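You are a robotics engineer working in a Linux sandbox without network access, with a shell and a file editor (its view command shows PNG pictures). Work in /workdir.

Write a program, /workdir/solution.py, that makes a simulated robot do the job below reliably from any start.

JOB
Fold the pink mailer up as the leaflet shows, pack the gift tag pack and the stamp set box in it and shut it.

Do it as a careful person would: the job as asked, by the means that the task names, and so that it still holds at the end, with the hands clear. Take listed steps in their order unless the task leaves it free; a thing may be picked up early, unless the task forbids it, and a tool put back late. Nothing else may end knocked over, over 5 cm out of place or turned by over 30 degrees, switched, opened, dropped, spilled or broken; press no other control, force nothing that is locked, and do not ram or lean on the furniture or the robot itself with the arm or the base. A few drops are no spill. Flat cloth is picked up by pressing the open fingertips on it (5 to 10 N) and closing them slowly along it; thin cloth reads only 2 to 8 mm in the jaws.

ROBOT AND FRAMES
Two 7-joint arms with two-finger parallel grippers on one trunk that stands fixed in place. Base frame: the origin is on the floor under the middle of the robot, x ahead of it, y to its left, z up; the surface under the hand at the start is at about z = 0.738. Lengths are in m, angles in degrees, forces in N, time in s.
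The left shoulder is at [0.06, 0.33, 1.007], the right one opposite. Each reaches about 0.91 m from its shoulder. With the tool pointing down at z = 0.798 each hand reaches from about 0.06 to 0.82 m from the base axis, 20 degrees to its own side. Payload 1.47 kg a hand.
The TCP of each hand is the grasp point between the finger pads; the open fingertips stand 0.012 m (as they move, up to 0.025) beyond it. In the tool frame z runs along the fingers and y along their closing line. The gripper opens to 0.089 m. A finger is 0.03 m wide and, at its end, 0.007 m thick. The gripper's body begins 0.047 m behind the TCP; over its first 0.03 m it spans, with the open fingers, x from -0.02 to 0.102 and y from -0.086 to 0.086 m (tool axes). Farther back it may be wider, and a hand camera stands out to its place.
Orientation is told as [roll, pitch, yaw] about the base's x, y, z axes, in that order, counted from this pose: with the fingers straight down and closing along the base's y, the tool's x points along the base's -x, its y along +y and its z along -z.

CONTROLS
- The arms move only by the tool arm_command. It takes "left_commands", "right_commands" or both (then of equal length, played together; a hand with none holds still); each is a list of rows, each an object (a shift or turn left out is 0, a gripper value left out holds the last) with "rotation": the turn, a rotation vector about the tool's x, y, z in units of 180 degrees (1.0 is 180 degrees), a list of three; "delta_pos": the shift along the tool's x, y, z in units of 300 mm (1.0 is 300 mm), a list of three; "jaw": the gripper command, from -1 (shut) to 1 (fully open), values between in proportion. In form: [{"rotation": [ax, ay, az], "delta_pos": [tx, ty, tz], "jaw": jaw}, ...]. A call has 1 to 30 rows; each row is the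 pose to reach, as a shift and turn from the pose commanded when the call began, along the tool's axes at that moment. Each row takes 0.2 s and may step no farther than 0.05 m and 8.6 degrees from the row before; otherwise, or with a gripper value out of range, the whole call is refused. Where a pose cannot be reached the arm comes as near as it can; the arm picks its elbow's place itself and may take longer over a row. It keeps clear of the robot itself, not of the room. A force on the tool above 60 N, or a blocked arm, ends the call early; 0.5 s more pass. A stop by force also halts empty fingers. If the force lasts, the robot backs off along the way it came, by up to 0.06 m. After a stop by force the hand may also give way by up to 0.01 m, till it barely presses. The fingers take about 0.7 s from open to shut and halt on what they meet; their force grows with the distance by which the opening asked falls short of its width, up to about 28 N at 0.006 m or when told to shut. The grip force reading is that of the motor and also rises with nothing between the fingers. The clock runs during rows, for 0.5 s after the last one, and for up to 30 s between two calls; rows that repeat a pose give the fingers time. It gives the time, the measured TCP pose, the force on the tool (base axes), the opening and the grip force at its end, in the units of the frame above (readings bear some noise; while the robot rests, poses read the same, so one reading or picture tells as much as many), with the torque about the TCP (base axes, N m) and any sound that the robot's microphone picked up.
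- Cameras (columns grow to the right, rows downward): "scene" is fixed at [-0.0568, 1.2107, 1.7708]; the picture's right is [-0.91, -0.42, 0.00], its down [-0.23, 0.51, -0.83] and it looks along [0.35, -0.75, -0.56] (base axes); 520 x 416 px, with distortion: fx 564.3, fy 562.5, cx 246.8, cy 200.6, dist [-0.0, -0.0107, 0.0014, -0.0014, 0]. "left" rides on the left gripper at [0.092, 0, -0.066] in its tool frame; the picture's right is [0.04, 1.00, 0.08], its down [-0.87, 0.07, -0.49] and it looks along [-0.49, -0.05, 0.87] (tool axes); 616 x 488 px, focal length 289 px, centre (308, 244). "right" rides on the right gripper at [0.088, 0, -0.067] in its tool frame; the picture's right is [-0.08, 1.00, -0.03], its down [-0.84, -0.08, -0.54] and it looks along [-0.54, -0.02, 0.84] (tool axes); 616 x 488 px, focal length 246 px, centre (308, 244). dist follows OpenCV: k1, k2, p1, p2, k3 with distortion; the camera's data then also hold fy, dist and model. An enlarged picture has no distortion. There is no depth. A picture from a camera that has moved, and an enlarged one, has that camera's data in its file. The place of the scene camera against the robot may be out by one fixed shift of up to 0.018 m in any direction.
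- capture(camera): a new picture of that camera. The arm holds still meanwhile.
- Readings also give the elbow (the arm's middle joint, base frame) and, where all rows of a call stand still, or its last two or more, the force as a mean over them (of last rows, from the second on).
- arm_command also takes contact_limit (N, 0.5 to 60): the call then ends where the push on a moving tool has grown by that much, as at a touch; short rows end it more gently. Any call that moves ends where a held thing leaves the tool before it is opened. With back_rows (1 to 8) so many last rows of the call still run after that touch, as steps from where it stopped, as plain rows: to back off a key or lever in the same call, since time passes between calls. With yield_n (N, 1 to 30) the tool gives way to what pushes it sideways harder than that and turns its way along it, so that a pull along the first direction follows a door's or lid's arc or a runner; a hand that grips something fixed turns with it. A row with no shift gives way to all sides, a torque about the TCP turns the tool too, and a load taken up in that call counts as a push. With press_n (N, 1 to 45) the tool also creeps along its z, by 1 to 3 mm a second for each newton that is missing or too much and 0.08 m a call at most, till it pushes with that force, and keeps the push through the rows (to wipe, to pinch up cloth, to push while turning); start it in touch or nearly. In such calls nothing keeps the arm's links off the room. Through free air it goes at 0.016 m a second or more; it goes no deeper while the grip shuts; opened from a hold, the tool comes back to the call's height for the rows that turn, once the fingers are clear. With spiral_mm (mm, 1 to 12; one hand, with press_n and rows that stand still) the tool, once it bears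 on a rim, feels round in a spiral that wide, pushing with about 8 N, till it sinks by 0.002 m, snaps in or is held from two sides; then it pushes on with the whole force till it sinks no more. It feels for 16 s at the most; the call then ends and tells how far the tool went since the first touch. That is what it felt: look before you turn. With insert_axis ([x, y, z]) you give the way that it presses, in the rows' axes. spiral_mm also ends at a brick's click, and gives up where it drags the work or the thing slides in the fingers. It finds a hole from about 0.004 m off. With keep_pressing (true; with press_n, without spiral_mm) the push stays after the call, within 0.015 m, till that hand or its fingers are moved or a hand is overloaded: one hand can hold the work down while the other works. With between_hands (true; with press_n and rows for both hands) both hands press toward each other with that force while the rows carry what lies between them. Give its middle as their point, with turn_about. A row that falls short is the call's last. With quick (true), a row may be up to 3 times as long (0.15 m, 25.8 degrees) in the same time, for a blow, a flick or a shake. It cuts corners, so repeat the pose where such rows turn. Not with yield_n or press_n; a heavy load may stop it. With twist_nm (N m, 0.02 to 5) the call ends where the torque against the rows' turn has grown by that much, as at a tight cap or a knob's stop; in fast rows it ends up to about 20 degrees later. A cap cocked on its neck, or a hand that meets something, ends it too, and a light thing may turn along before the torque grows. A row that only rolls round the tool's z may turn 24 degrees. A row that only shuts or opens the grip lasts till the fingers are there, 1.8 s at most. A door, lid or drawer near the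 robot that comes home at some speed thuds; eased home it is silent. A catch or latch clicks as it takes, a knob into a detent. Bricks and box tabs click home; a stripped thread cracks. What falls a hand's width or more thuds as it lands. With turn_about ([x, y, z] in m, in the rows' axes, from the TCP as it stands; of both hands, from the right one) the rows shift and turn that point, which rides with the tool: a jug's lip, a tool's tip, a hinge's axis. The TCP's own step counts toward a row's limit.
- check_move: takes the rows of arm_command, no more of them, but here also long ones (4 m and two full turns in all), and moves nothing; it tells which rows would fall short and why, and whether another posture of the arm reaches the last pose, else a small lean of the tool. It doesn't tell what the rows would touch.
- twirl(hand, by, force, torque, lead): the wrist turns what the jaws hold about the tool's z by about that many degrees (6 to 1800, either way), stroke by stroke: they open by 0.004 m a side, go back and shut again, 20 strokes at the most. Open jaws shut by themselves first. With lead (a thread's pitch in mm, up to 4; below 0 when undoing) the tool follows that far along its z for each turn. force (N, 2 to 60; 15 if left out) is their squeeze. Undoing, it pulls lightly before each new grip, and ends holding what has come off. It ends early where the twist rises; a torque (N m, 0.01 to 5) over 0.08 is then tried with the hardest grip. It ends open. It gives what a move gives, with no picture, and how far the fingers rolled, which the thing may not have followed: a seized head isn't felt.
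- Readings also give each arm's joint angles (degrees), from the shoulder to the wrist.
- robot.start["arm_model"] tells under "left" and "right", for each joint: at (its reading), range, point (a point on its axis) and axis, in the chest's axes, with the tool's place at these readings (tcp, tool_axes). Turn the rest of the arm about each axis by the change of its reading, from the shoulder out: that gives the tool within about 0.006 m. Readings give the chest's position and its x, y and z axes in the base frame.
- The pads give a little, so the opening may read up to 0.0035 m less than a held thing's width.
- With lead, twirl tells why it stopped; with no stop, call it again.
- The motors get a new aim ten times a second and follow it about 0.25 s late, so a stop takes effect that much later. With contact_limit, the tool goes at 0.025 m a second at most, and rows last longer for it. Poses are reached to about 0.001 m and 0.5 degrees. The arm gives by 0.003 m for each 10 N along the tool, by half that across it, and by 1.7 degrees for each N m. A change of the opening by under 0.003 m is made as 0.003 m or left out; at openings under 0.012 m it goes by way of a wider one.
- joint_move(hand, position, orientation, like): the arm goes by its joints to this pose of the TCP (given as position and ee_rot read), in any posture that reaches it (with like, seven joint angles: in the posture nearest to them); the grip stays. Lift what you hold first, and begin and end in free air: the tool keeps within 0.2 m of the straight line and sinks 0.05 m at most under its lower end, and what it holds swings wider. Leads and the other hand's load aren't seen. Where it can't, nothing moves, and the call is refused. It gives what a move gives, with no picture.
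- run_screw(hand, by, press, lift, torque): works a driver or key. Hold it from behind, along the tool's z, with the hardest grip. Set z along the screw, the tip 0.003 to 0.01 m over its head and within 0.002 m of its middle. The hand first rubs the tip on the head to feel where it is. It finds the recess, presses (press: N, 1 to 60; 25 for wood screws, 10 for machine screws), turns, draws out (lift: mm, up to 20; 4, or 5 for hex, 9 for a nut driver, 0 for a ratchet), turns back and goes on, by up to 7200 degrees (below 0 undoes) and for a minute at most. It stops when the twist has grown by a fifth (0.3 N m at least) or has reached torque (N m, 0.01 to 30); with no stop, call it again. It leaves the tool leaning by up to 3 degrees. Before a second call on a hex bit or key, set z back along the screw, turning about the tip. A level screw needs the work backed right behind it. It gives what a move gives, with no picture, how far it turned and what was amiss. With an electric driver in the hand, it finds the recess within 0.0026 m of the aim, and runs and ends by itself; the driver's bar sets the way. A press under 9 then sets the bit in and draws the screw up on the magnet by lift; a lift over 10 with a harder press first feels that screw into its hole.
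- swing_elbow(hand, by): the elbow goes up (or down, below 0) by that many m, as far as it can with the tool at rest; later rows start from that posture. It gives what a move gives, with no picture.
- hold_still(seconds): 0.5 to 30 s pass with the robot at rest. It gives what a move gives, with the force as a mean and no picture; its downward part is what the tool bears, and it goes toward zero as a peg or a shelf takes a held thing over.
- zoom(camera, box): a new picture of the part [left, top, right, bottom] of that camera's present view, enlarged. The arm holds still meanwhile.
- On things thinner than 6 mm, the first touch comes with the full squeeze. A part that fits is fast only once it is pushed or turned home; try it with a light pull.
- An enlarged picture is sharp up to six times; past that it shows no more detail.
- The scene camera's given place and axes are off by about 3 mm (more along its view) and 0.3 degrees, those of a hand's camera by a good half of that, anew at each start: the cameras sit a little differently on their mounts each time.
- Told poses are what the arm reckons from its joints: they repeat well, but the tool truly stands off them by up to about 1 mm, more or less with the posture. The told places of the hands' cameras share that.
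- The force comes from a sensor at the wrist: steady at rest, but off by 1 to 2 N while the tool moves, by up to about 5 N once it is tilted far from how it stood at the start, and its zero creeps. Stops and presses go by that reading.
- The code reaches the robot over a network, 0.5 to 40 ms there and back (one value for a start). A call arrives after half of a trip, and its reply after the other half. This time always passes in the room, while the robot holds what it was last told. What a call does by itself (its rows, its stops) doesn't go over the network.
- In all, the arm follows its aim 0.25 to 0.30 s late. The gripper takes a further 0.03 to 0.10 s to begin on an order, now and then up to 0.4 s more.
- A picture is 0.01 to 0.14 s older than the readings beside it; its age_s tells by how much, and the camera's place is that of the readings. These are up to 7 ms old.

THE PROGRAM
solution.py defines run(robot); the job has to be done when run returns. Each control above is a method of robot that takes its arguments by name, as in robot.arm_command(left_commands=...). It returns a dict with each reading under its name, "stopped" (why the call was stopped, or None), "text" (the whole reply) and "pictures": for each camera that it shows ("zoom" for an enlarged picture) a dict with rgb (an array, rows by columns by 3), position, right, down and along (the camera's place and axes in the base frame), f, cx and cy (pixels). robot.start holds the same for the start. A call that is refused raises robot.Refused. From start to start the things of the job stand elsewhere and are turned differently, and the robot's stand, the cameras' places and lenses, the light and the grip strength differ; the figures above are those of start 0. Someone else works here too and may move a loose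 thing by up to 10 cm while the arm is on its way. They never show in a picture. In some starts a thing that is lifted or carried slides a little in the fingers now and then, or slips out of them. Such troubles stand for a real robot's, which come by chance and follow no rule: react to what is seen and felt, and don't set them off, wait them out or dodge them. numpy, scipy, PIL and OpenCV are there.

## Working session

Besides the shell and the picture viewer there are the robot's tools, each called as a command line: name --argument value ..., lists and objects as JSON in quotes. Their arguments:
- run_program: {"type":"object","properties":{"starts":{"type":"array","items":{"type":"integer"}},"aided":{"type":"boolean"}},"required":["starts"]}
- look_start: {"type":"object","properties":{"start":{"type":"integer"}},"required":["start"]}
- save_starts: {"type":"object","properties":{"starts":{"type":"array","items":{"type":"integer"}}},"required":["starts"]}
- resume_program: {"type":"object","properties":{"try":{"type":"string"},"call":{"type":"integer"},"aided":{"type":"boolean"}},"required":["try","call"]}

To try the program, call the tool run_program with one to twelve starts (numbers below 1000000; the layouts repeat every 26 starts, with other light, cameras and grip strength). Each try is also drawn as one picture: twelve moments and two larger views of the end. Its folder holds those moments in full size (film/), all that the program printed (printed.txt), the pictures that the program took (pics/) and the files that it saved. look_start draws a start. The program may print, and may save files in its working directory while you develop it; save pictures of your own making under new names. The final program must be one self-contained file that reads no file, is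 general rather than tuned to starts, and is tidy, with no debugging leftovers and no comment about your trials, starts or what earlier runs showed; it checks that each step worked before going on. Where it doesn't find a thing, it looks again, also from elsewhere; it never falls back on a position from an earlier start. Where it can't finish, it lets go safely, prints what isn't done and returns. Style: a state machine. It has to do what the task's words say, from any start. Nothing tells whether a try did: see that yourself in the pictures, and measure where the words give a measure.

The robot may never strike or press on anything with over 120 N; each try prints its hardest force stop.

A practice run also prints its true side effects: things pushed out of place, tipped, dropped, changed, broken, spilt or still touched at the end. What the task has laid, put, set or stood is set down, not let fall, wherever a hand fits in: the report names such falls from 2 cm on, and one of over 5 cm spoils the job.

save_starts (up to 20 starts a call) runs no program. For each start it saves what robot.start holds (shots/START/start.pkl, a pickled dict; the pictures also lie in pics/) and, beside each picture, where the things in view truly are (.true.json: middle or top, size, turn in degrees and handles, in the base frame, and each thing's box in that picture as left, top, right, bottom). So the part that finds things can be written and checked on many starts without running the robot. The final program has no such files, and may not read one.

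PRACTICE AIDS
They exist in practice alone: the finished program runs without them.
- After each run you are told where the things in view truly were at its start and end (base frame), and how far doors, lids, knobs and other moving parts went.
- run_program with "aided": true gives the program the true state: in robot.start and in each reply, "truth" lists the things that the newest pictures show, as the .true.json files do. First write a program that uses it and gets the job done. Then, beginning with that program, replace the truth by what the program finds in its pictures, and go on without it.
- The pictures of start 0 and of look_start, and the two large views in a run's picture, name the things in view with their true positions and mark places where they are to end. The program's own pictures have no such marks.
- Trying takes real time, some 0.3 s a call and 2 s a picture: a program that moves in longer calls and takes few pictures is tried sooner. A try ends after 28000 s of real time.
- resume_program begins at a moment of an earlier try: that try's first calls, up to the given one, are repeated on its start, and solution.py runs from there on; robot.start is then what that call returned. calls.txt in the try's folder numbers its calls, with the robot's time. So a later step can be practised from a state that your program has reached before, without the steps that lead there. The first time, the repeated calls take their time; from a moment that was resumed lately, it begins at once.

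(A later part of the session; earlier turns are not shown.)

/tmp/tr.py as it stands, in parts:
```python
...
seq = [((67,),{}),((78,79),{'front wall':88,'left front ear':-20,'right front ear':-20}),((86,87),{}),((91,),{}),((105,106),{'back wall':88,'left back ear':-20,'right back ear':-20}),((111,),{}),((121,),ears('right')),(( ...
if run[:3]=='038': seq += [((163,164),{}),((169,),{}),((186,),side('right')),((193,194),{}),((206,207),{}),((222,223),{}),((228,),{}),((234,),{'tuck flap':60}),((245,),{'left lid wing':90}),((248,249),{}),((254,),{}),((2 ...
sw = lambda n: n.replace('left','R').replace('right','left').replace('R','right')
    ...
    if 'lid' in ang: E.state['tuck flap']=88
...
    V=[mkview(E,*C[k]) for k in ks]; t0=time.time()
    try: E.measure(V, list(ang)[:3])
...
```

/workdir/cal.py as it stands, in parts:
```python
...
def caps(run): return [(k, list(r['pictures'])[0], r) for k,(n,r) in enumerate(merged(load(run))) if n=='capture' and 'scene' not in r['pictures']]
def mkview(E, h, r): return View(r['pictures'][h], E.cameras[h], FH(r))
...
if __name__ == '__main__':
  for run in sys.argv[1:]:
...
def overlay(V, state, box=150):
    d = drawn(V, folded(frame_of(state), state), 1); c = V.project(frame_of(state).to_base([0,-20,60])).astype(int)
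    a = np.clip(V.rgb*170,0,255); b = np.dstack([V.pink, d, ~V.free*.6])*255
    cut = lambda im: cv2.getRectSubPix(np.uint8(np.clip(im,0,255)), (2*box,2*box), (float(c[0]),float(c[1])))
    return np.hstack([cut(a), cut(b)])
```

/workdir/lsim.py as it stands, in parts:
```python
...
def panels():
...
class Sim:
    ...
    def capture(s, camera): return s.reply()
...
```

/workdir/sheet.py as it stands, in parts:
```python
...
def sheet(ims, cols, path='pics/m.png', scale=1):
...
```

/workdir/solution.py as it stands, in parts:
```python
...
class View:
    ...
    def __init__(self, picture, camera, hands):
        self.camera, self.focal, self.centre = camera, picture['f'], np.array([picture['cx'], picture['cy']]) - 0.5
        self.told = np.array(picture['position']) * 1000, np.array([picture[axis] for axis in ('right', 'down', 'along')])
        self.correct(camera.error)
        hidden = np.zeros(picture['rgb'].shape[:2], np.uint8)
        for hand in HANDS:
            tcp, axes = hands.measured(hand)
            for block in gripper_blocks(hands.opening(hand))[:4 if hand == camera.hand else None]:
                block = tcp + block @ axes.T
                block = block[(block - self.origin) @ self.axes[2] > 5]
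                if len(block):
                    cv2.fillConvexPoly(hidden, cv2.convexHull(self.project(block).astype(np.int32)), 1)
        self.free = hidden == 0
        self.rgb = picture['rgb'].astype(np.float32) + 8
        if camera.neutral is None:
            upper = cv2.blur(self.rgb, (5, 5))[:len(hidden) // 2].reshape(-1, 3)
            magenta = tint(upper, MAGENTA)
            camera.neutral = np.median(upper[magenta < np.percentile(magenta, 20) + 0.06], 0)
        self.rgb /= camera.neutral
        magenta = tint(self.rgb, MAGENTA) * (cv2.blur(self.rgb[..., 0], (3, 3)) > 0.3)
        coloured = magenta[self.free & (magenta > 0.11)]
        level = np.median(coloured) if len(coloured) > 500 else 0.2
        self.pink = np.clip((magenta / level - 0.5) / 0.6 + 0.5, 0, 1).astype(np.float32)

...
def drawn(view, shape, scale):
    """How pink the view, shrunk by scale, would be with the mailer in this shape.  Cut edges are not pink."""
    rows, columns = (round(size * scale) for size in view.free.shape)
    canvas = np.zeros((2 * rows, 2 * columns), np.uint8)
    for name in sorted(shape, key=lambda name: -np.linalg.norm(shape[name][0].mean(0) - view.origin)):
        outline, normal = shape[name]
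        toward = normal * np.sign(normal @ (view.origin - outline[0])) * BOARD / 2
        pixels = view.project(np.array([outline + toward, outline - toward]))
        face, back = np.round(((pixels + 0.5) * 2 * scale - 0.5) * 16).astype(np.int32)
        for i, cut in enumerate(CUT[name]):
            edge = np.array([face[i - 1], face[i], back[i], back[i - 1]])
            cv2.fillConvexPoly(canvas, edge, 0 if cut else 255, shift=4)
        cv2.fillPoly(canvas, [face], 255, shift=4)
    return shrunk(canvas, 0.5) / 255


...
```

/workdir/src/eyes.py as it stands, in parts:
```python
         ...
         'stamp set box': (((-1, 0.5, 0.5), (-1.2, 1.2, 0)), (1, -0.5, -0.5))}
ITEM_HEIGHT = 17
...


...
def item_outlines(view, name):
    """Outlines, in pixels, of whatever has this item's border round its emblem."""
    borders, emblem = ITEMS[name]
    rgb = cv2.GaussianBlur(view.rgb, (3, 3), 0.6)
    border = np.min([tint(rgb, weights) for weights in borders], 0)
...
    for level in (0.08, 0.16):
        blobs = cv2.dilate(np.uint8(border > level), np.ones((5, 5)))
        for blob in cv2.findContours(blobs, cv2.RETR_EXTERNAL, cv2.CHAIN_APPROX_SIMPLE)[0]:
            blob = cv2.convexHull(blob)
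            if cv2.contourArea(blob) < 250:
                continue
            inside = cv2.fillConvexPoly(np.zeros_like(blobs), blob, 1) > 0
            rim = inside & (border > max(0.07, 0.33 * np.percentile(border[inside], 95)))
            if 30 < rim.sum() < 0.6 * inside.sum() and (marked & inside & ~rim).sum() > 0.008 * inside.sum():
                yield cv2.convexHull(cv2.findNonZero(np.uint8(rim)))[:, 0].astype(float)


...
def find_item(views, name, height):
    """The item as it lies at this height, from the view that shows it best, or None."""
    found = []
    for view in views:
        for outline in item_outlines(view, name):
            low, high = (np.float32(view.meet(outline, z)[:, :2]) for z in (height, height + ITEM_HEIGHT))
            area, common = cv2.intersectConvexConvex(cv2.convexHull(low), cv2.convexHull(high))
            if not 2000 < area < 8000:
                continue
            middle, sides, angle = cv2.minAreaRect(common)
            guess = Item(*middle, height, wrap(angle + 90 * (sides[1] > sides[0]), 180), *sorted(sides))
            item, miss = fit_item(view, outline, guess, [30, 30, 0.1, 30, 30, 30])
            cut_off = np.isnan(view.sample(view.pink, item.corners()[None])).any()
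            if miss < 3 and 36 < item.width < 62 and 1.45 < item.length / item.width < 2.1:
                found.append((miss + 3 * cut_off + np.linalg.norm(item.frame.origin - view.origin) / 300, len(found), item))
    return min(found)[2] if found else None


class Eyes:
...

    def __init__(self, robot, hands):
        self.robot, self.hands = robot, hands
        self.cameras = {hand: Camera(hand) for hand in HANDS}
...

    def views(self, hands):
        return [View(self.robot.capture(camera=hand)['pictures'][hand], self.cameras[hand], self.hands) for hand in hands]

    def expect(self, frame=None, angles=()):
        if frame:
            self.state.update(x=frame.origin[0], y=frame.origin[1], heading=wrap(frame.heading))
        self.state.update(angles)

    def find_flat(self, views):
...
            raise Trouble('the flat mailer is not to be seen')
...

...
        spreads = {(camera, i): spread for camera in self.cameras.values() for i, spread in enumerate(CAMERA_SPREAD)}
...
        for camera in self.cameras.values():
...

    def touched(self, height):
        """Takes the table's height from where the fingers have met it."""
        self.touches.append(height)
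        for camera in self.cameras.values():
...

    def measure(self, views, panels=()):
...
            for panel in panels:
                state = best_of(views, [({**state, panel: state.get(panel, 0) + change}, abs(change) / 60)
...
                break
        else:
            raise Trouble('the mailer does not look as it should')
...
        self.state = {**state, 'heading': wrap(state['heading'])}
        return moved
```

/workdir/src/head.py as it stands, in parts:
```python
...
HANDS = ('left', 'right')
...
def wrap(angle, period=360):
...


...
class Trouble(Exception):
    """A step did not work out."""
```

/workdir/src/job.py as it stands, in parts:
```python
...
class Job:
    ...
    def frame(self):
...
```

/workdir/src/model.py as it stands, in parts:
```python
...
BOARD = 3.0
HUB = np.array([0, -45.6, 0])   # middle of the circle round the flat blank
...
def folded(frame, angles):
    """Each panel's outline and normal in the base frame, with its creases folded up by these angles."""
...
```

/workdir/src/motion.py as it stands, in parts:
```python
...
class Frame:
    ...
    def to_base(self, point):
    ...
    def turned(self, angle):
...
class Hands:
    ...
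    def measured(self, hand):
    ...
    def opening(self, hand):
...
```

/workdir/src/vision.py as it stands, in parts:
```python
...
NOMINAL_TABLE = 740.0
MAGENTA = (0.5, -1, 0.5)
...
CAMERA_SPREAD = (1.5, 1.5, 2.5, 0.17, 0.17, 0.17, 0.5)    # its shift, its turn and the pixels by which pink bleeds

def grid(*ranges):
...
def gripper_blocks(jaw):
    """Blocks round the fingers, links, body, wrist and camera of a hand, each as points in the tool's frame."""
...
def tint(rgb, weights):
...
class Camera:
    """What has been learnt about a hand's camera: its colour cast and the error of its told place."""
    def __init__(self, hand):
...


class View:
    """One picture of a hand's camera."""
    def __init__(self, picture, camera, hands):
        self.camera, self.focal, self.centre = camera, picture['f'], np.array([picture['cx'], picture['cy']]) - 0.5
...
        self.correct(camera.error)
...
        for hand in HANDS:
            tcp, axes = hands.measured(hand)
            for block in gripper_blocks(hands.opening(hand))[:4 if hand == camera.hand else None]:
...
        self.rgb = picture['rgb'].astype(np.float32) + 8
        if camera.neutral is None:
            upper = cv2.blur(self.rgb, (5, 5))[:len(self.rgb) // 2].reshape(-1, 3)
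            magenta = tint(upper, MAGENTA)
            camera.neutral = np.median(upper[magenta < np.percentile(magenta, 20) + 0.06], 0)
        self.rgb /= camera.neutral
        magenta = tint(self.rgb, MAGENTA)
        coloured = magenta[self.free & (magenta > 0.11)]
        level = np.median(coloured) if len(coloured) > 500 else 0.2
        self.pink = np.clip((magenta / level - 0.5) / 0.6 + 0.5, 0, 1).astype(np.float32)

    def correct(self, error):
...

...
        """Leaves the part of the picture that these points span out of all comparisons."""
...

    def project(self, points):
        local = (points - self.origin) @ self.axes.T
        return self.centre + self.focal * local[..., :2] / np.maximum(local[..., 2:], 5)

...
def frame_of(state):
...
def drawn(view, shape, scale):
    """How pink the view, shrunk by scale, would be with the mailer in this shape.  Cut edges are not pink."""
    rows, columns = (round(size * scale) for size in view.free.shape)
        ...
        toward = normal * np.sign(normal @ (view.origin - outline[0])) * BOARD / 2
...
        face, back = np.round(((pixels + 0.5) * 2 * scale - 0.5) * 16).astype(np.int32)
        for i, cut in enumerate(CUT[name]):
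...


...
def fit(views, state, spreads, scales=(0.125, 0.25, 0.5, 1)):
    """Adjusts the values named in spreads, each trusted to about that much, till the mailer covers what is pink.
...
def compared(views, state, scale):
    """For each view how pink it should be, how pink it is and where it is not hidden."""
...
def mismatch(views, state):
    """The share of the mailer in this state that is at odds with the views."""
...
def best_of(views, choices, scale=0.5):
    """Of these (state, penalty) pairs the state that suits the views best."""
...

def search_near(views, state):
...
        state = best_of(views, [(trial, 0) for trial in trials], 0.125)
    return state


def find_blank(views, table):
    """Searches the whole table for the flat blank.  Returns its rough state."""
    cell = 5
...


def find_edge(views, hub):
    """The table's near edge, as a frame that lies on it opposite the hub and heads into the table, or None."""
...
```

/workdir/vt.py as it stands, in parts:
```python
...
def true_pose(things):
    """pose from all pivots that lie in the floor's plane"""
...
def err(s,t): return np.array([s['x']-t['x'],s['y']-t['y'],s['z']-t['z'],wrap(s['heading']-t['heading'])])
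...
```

```bash
cd /workdir
python3 - <<'E'
p='src/vision.py'; s=open(p).read()
s=s.replace("""        self.hand, self.neutral, self.error = hand, None, np.zeros(len(CAMERA_SPREAD))
""","""        self.hand, self.neutral, self.error, self.rise = hand, None, np.zeros(len(CAMERA_SPREAD)), 0
""")
old=s[s.index("        self.told = np.array(picture['position'])"):s.index("        self.rgb = picture['rgb']")]
s=s.replace(old,"""        self.told = (np.array(picture['position']) * 1000 + Z * camera.rise,
                     np.array([picture[axis] for axis in ('right', 'down', 'along')]))
        self.correct(camera.error)
        self.free, self.sizes = np.ones(picture['rgb'].shape[:2], bool), {}
        for hand in HANDS:
            tcp, axes = hands.measured(hand)
            for block in gripper_blocks(hands.opening(hand))[:4 if hand == camera.hand else None]:
                self.hide(tcp + block @ axes.T)
""")
s=s.replace("[:len(hidden) // 2]","[:len(self.rgb) // 2]")
s=s.replace("""    def project(self, points):""","""    def hide(self, points):
        \"\"\"Leaves the part of the picture that these points span out of all comparisons.\"\"\"
        points = points[(points - self.origin) @ self.axes[2] > 5]
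        if len(points):
            hull = cv2.convexHull(self.project(points).astype(np.int32))
            self.free, self.sizes = cv2.fillConvexPoly(np.uint8(self.free), hull, 0) > 0, {}

    def project(self, points):""")
s=s.replace("""        pixels = view.project(np.array([outline + toward, outline - toward]))
""","""        sides = np.array([outline + toward, outline - toward])
        if name == 'floor' or abs(normal[2]) < 0.7:
            sides[..., 2] = np.maximum(sides[..., 2], shape['floor'][0][0, 2] + FOOT)
        pixels = view.project(sides)
""")
s=s.replace("MAGENTA = (0.5, -1, 0.5)\n","MAGENTA = (0.5, -1, 0.5)\nFOOT = 2.5                      # height over its crease from which a standing wall shows\n")
old=s[s.index("def search_near"):s.index("def find_blank")]
s=s.replace(old,'''def search_near(views, state):
    """The rough state of a mailer that has been shifted or turned."""
    for shifts, turns in ((range(-120, 121, 40), range(-180, 180, 15)), (range(-28, 29, 14), range(-12, 13, 6))):
        trials = [{**state, 'x': state['x'] + x, 'y': state['y'] + y, 'heading': state['heading'] + turn}
                  for x, y, turn in itertools.product(shifts, shifts, turns)]
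        state = best_of(views, [(trial, 0) for trial in trials], 0.125)
    return state


''')
open(p,'w').write(s)

p='src/eyes.py'; s=open(p).read()
s=s.replace("    lit = view.free & (rgb.max(-1) > 0.22)\n","").replace(" for weights in borders], 0) * lit"," for weights in borders], 0)").replace("marked = lit & (tint(rgb, emblem) > 0.15)","marked = tint(rgb, emblem) > 0.15")
s=s.replace("angle + 90 * (sides[1] > sides[0]), *sorted(sides))","wrap(angle + 90 * (sides[1] > sides[0]), 180), *sorted(sides))")
s=s[:s.index("class Eyes:")]+'''class Eyes:
    """Keeps track of where the mailer is and how far each crease is folded."""

    def __init__(self, robot, hands):
        self.robot, self.hands = robot, hands
        self.cameras = {hand: Camera(hand) for hand in HANDS}
        self.state, self.touches, self.filled = {'z': NOMINAL_TABLE}, [], False

    def views(self, hands):
        return [View(self.robot.capture(camera=hand)['pictures'][hand], self.cameras[hand], self.hands) for hand in hands]

    def expect(self, frame=None, angles=()):
        if frame:
            self.state.update(x=frame.origin[0], y=frame.origin[1], heading=wrap(frame.heading))
        self.state.update(angles)

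    def find_flat(self, views):
        state = fit(views, find_blank(views, self.state['z']), {**PLACE, 'z': 15}, (0.125, 0.25, 0.5))
        if mismatch(views, state) > 0.15:
            raise Trouble('the flat mailer is not to be seen')
        self.state = state

    def calibrate(self, views):
        """Learns the errors of the cameras from several views of the flat blank."""
        if max(mismatch([view], self.state) for view in views) > 0.15:
            raise Trouble('the mailer has been moved')
        spreads = {(camera, i): spread for camera in self.cameras.values() for i, spread in enumerate(CAMERA_SPREAD)}
        self.state = fit(views, self.state, {**PLACE, 'z': 10, **spreads}, (0.25, 1))
        for camera in self.cameras.values():
            camera.error = np.array([self.state.pop((camera, i)) for i in range(len(CAMERA_SPREAD))])

    def touched(self, height):
        """Takes the table's height from where the fingers have met it."""
        self.touches.append(height)
        for camera in self.cameras.values():
            camera.rise += np.median(self.touches) - self.state['z']
        self.state['z'] = np.median(self.touches)

    def measure(self, views, panels=()):
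        """Measures the mailer's place and the angles of these panels.  Returns how far it was from its expected place."""
        for searching in (False, True):
            state = fit(views, search_near(views, self.state) if searching else self.state, PLACE, (0.125,))
            for view in views if self.filled else ():
                view.hide(frame_of(state).to_base(CONTENTS))
            for panel in panels:
                state = best_of(views, [({**state, panel: state.get(panel, 0) + change}, abs(change) / 60)
                                        for change in range(-150, 151, 10) if -60 < state.get(panel, 0) + change < 115])
            walls = {wall: 5 for wall in ('front wall', 'back wall') if state.get(wall, 0) > 20}
            state = fit(views, state, {**PLACE, **walls, **dict.fromkeys(panels, 6)}, (0.25, 0.5, 1))
            if mismatch(views, state) < 0.15:
                break
        else:
            raise Trouble('the mailer does not look as it should')
        moved = np.linalg.norm(frame_of(state).to_base(CONTENTS) - frame_of(self.state).to_base(CONTENTS), axis=1).max()
        self.state = {**state, 'heading': wrap(state['heading'])}
        return moved
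'''
s=s.replace("ITEM_HEIGHT = 17\n","ITEM_HEIGHT = 17\nCONTENTS = grid([-64, 64], [-52, 48], [BOARD, BOARD + ITEM_HEIGHT]).reshape(-1, 3)\nPLACE = {'x': 20, 'y': 20, 'heading': 8}\n")
open(p,'w').write(s)

s=open('cal.py').read()
old=s[s.index("def calibrated"):s.index("def overlay")]
s=s.replace(old,'''def calibrated(run, *a):
    C = caps(run); E = Eyes(None, None); V = [mkview(E,h,r) for k,h,r in C[:4]]
    T = true_pose(C[0][2]['truth']) or true_pose(C[1][2]['truth']); E.find_flat(V[:2]); e0 = err(E.state, T); m = [round(mismatch([v],E.state),2) for v in V]
    E.edge = find_edge(V[:2], frame_of(E.state).to_base(HUB)); E.calibrate(V); e = err(E.state, T); E.touched(T['z'])
    return E, C, (e0, e, m)
if __name__ == '__main__':
  for run in sys.argv[1:]:
    E, C, e = calibrated(run); print(run, *e[:2], *e[2], E.edge.origin, E.edge.heading)
''')
open('cal.py','w').write(s)
s=open('/tmp/tr.py').read().replace("    V=[mkview","    E.filled=ks[0]>195\n    V=[mkview"); open('/tmp/tr.py','w').write(s)
E
python3 /tmp/tr.py 038_start10 None; python3 cal.py 038_start10 037_start1 037_start6 034_start6 034_start1 034_start10; python3 /tmp/it.py
```

```text
(67,) 0.0s [-0.1  1.1  0.2] mis 0.00
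(78, 79) 0.2s [0.1 0.4 0.1] mis 0.00 fw 91/91 lfe -31/-30 rfe -32/-30
(86, 87) 0.1s [0.1 0.4 0.1] mis 0.00 fw 91/999
(91,) 0.1s [-0.3  0.9 -0.1] mis 0.00 fw 91/91
(105, 106) 0.3s [0.1 0.4 0.1] mis 0.00 fw 90/999 bw 89/999 lbe -18/-18 rbe -19/-18
(111,) 0.1s [-0.   0.8 -0.2] mis 0.01 fw 88/88 bw 80/81
(121,) 0.4s [-0.3  1.1  0. ] mis 0.01 fw 88/88 bw 80/80 rfe 92/86 rbe 88/83
(124, 125) 0.1s [-0.2  0.6 -0.1] mis 0.00 fw 88/999 bw 80/999
(130,) 0.1s [ 0.5 -0.   0.3] mis 0.00 fw 89/88 bw 80/80
(140,) 0.3s [2.4 0.2 1. ] mis 0.00 fw 90/88 bw 80/80 lfe 91/85 lbe 85/82
(159,) 0.5s [-0.2 -1.6 -0. ] mis 0.01 fw 90/89 bw 89/88 low 121/999 lwt 110/91 liw 102/88
(163, 164) 0.1s [-0.2 -0.  -0. ] mis 0.01 fw 90/999 bw 89/999
(169,) 0.1s [ 0.5  1.2 -0.2] mis 0.01 fw 89/89 bw 89/88
(186,) 0.3s [0.2 2.8 0. ] mis 0.01 fw 90/89 bw 91/89 row 91/999 rwt 88/87 riw 92/92
(193, 194) 0.2s [ 0.3 -0.3  0.2] mis 0.01 fw 90/999 bw 90/999
(206, 207) 0.1s [-0.1  0.1  0.1] mis 0.04 fw 90/999 bw 91/999
(222, 223) 0.2s [-0.2  0.4  0. ] mis 0.04 fw 90/999 bw 91/999
(228,) 0.1s [-0.3 -2.6 -0.1] mis 0.03 fw 88/89 bw 91/89
(234,) 0.1s [-0.3 -2.5 -0.5] mis 0.03 fw 88/88 bw 89/89 tf 60/999
(245,) 0.2s [ 0.1 -2.3 -0.1] mis 0.04 fw 88/88 bw 90/90 llw 101/94
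(248, 249) 0.1s [ 0.7 -0.1 -0. ] mis 0.04 fw 90/999 bw 90/999
(254,) 0.1s [ 0.3  3.4 -0.3] mis 0.06 fw 89/89 bw 90/90
(261,) 0.3s [0.1 2.1 0.2] mis 0.05 fw 89/88 bw 90/90 rlw 112/93
(267, 268) 0.2s [-0.  -0.1  0.6] mis 0.04 fw 89/89 bw 91/999
(285, 286) 0.3s [0.3 0.1 0.1] mis 0.05 fw 90/89 bw 92/91 l 90/91
038_start10 [-2.5  0.4  2.   0.3] [-0.7  0.2 -3.7 -0. ] 0.0 0.0 0.01 0.0 [428.  112.9 742. ] 9.0
037_start1 [ 0.6  0.  -0.5 -0.1] [ 0.1 -0.2 -2.3 -0.1] 0.01 0.0 0.01 0.0 [322.6 -50.  738.3] -12.5
037_start6 [ 0.8 -2.   3.2 -0.1] [ 0.3 -0.6 -0.9 -0.1] 0.01 0.01 0.0 0.01 [267.9 155.5 740.9] 16.0
034_start6 [ 0.6 -2.   3.5 -0.1] [ 0.7 -0.1 -2.2 -0.2] 0.01 0.01 0.02 0.01 [269.  158.1 741.2] 15.5
034_start1 [ 0.6  0.  -0.5 -0.1] [ 0.1 -0.3 -1.4  0. ] 0.01 0.0 0.01 0.0 [322.6 -50.  738.3] -12.5
034_start10 [-2.3  0.4  1.8  0.2] [-1.   0.4 -3.4 -0. ] 0.0 0.0 0.02 0.0 [428.2 113.  741.8] 9.0
10 left gift tag pack 8 [-4.1 10.   1.4 -0.7 -6.9]
33 right gift tag pack 8 [ -2.1  -4.9   2.2  -3.7 -12.2]
37 left stamp set box 8 [ 0.8  4.5 -1.1 -7.9 -0.7]
76 [ 0.7  0.1  0.2 -1.4 -0.8] [1.9 2.4 0.9 1.7 1.9] 3.6993746757507324
start10 2 l g [ 1.5  1.4  1.1 -0.6 -2.4] | start10 2 l s [-1.2 -0.4 -0.1 -0.1 -1.4] | start10 3 r g [-4.8  1.1 -0.1  0.1 -0. ] | start10 3 r s None | start10 5 l g None | start10 5 l s None | start10 6 r g None | start10 6 r s None | start10 8 l g None | start10 8 l s [ 0.2  1.1  0.5 -0.4 -2.4] | start10 196 r g [-0.3  2.1 -0.  -0.2 -3.4] | start10 196 r s None | start10 199 r g [-5.7 -0.1  0.3 -0.7  7.3] | start10 199 r s None | start10 204 r g [ -7.1  -0.6  -0.2   2.5 -11.6] | start10 204 r s None | start10 209 l g [ 1.2  3.1  0.6 -4.5 -0.9] | start10 209 l s None | start10 212 l g None | start10 212 l s [ 0.7  1.2  0.4 -0.4 -2.3] | start10 215 l g [-1.   1.1 -0.2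 -0.3 -7.5] | start10 215 l s [-1.8 -0.  -0.3 -1.8  3.3] | start10 220 l g [-0.4  1.1 -0.4  0.1 -3.9] | start10 220 l s [-1.3 -0.4  0.8 -0.4 -4.5] | 
start1 2 l g [-0.6 -0.5  0.1  1.   0.6] | start1 2 l s None | start1 3 r g [ 2.6 -0.1 -0.8 -2.5 -1.8] | start1 3 r s [-0.5  0.7 -1.6 -0.4 -1.1] | start1 5 l g None | start1 5 l s None | start1 6 r g None | start1 6 r s None | start1 8 l g [-0.5 -1.  -0.3 -0.  -1.7] | start1 8 l s None | 
start6 2 l g [ 3.  -4.7  0.9 -2.9 -4. ] | start6 2 l s [-0.7 -3.   0.1 -1.4  0.1] | start6 3 r g None | start6 3 r s [0.3 0.4 0.4 0.6 0.5] | start6 5 l g None | start6 5 l s None | start6 6 r g None | start6 6 r s None | start6 8 l g None | start6 8 l s None | start6 9 r g None | start6 9 r s None | 
```

```bash
cd /workdir && sed -i 's/^FOOT = 2.5 /FOOT = 5.5 /' src/vision.py && sed -i "s/((206,207),{})/((199,200),{}),((204,),{}),((206,207),{}),((215,216),{}),((220,),{})/" /tmp/tr.py && python3 /tmp/tr.py 038_start10 None | cut -c1-90;  python3 cal.py 038_start10 037_start1 037_start6
```

```text
(67,) 0.0s [0.  1.2 0.1] mis 0.00
(78, 79) 0.3s [-0.3  0.9 -0.1] mis 0.00 fw 91/91 lfe -30/-30 rfe -30/-30
(86, 87) 0.1s [-0.3  0.5 -0. ] mis 0.00 fw 91/999
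(91,) 0.1s [-0.1  0.2 -0.2] mis 0.00 fw 91/91
(105, 106) 0.3s [-0.4  0.4 -0. ] mis 0.00 fw 90/999 bw 89/999 lbe -18/-18 rbe -19/-18
(111,) 0.1s [-0.2  1.  -0.4] mis 0.01 fw 88/88 bw 80/81
(121,) 0.4s [-0.7  1.4 -0.1] mis 0.01 fw 88/88 bw 80/80 rfe 91/86 rbe 89/83
(124, 125) 0.1s [-0.5  0.9 -0.3] mis 0.00 fw 88/999 bw 80/999
(130,) 0.1s [0.4 0.4 0.1] mis 0.00 fw 89/88 bw 80/80
(140,) 0.3s [1.6 0.6 0.6] mis 0.00 fw 90/88 bw 80/80 lfe 90/85 lbe 86/82
(159,) 0.5s [ 0.5 -1.1 -0. ] mis 0.01 fw 91/89 bw 89/88 low 57/999 lwt 86/91 liw 85/88
(163, 164) 0.1s [-0.2 -0.2 -0.2] mis 0.01 fw 90/999 bw 89/999
(169,) 0.1s [ 0.3  1.3 -0.3] mis 0.01 fw 90/89 bw 89/88
(186,) 0.3s [ 0.1  1.7 -0.1] mis 0.01 fw 90/89 bw 91/89 row 93/999 rwt 88/87 riw 92/92
(193, 194) 0.1s [-0.2 -1.   0.1] mis 0.01 fw 90/999 bw 90/999
the mailer does not look as it should (199, 200) 2.7s [-1.9  8.7  3.9] mis 0.43 fw 90/89 b
the mailer does not look as it should (204,) 1.7s [10.8  7.9  0.7] mis 0.51 fw 90/89 bw 90
(206, 207) 0.2s [-0.  -0.8  0.1] mis 0.03 fw 90/999 bw 90/999
the mailer does not look as it should (215, 216) 2.7s [-7.7  2.4  0.9] mis 0.46 fw 90/89 b
the mailer does not look as it should (220,) 1.8s [ 4.2 -7.1 -1.3] mis 0.31 fw 90/89 bw 90
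(222, 223) 0.2s [-0.2 -0.7 -0. ] mis 0.02 fw 90/999 bw 90/999
(228,) 0.1s [ 0.4 -2.6 -0.3] mis 0.04 fw 89/89 bw 91/89
(234,) 0.2s [ 0.5 -2.  -0.4] mis 0.05 fw 89/88 bw 89/89 tf 60/999
(245,) 0.2s [ 0.4 -2.2 -0.3] mis 0.06 fw 89/88 bw 90/90 llw 100/94
(248, 249) 0.1s [ 0.2 -1.2 -0.1] mis 0.03 fw 90/999 bw 90/999
(254,) 0.1s [ 0.2  2.1 -0.2] mis 0.06 fw 90/89 bw 90/90
(261,) 0.3s [-0.7  0.6  0.6] mis 0.05 fw 89/88 bw 91/90 rlw 113/93
(267, 268) 0.1s [ 0.2 -1.5  0.5] mis 0.03 fw 90/89 bw 90/999
(285, 286) 0.3s [ 0.2 -0.8 -0.1] mis 0.06 fw 90/89 bw 92/91 l 90/91
038_start10 [-2.5  0.3  2.   0.2] [-1.   0.1 -3.4 -0.2] 0.0 0.0 0.01 0.0 [428.  112.9 742.1] 9.0
037_start1 [ 0.5  0.  -0.5 -0.1] [ 0.1 -0.3 -2.  -0.1] 0.01 0.0 0.01 0.0 [322.6 -50.  738.3] -12.5
037_start6 [ 0.8 -2.   3.2 -0.1] [ 0.4 -0.3 -1.5 -0.2] 0.01 0.01 0.0 0.01 [267.9 155.5 740.9] 16.0
```

```bash
cd /workdir && cat > /tmp/ov.py <<'E'
import sys; sys.path.insert(0,'/workdir')
from cal import *; from sheet import sheet
E, C, e = calibrated('038_start10', 'sSL', None); C = {k:(h,r) for k,h,r in C}
side = lambda h: {h+' outer wall':90, h+' wall top':88, h+' inner wall':92, h+' front ear': 90, h+' back ear': 90}
ims=[]; S={**E.state,'front wall':89,'back wall':89,**side('left'),**side('right')}
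for k,ang in ((200,{}),(204,{}),(215,{})):
    T=true_pose(C[k][1]['truth']) or true_pose(C[k-1][1]['truth']); S.update(T,z=E.state['z'],**ang); ims.append(overlay(mkview(E,*C[k]),S,300))
sheet(ims,3,scale=.5)
E
python3 /tmp/ov.py
```

```text
(no output)
```

View /workdir/pics/m.png

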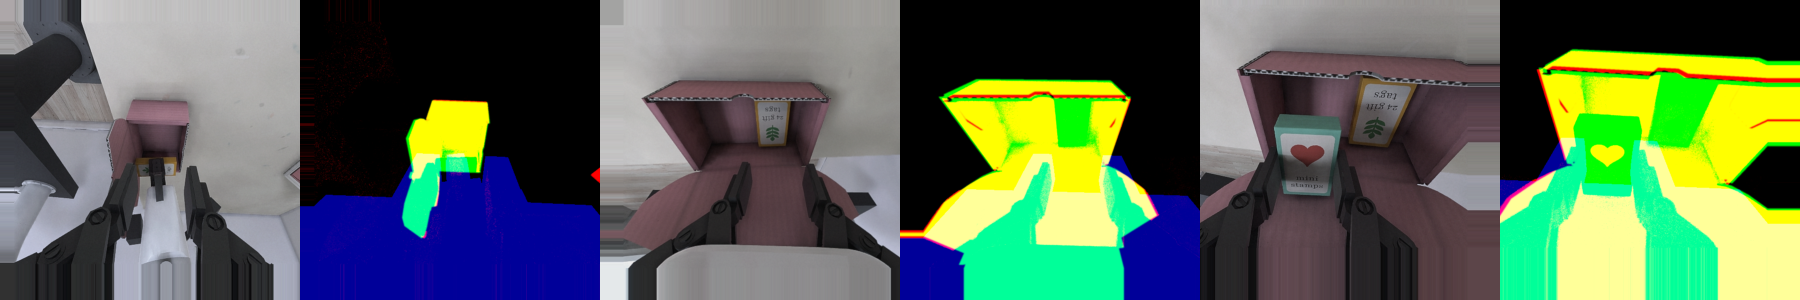

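```bash
cd /workdir && python3 - <<'E'
p='src/eyes.py'; s=open(p).read()
s=s.replace("""            state = fit(views, search_near(views, self.state) if searching else self.state, PLACE, (0.125,))
            for view in views if self.filled else ():
                view.hide(frame_of(state).to_base(CONTENTS))
""","""            state = search_near(views, self.state) if searching else self.state
            for view in views if self.filled else ():
                view.hide(frame_of(state).to_base(CONTENTS))
            state = fit(views, state, PLACE, (0.125,))
""")
open(p,'w').write(s)
E
sed -i "s/(199,200)/(200,)/;s/(215,216)/(216,)/" /tmp/tr.py; python3 /tmp/tr.py 038_start10 None | cut -c1-90 | tail -14
```

```text
(200,) 0.2s [ 0.2 -1.3 -0.5] mis 0.13 fw 91/89 bw 90/89
the mailer does not look as it should (204,) 1.8s [10.8  7.9  0.7] mis 0.47 fw 91/89 bw 90
(206, 207) 0.2s [ 0.1 -0.7  0.1] mis 0.03 fw 90/999 bw 90/999
(216,) 0.1s [-1.2  1.1  0.5] mis 0.08 fw 90/89 bw 90/89
the mailer does not look as it should (220,) 1.7s [ 4.2 -7.1 -1.3] mis 0.32 fw 90/89 bw 90
(222, 223) 0.2s [-0.2 -0.7 -0.1] mis 0.03 fw 90/999 bw 90/999
(228,) 0.1s [ 1.1 -2.4 -0.3] mis 0.04 fw 90/89 bw 91/89
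(234,) 0.2s [ 0.7 -1.9 -0.3] mis 0.05 fw 89/88 bw 89/89 tf 60/999
(245,) 0.2s [ 1.8 -1.9 -0.4] mis 0.06 fw 91/88 bw 89/90 llw 99/94
(248, 249) 0.2s [ 0.8 -1.4 -0. ] mis 0.02 fw 90/999 bw 89/999
(254,) 0.2s [ 0.   2.  -0.1] mis 0.07 fw 90/89 bw 90/90
(261,) 0.4s [-0.8  0.9  0.7] mis 0.05 fw 90/88 bw 90/90 rlw 99/93
(267, 268) 0.1s [ 0.5 -1.3  0.3] mis 0.03 fw 90/89 bw 90/999
(285, 286) 0.3s [ 0.7 -0.9 -0.2] mis 0.06 fw 90/89 bw 92/91 l 91/91
```

```bash
cd /workdir && cat >> /tmp/ov.py <<'E'
for k in (204,220):
    V=[mkview(E,*C[k])]; T=true_pose(C[k][1]['truth']); S.update(T,z=E.state['z']); print(mismatch(V,S)); V[0].hide(frame_of(S).to_base(CONTENTS)); print(mismatch(V,S))
    s={**S,'x':S['x']+10,'y':S['y']+7}
    for sc in (.125,.25,.5,1): s=fit(V,s,PLACE,(sc,)); print(sc,err(s,T),mismatch(V,s))
    d,se,f=compared(V,S,.25)[0]; cv2.imwrite('pics/m.png',cv2.resize(np.uint8(np.dstack([~f*.6,np.clip(d,0,1),se])*255),None,fx=3,fy=3))
E
python3 /tmp/ov.py
```

```text
0.15001431434297166
0.02833158447009444
0.125 [-1.5 -1.6  0.  -0.8] 0.013912075681691708
0.25 [-2.  -1.1  0.  -0.6] 0.013036393264530146
0.5 [-2.  -1.3  0.  -0.6] 0.01366867140513942
1 [-2.  -1.3  0.  -0.5] 0.013743815283122594
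0.2794625022698384
0.042614546619673184
0.125 [-2.2  1.7  0.  -0. ] 0.023905723905723906
0.25 [-2.3  1.7  0.  -0.2] 0.024381984422621062
0.5 [-2.3  1.7  0.  -0.2] 0.027081922816519974
1 [-2.3  1.7  0.  -0.2] 0.02404334575008466
```

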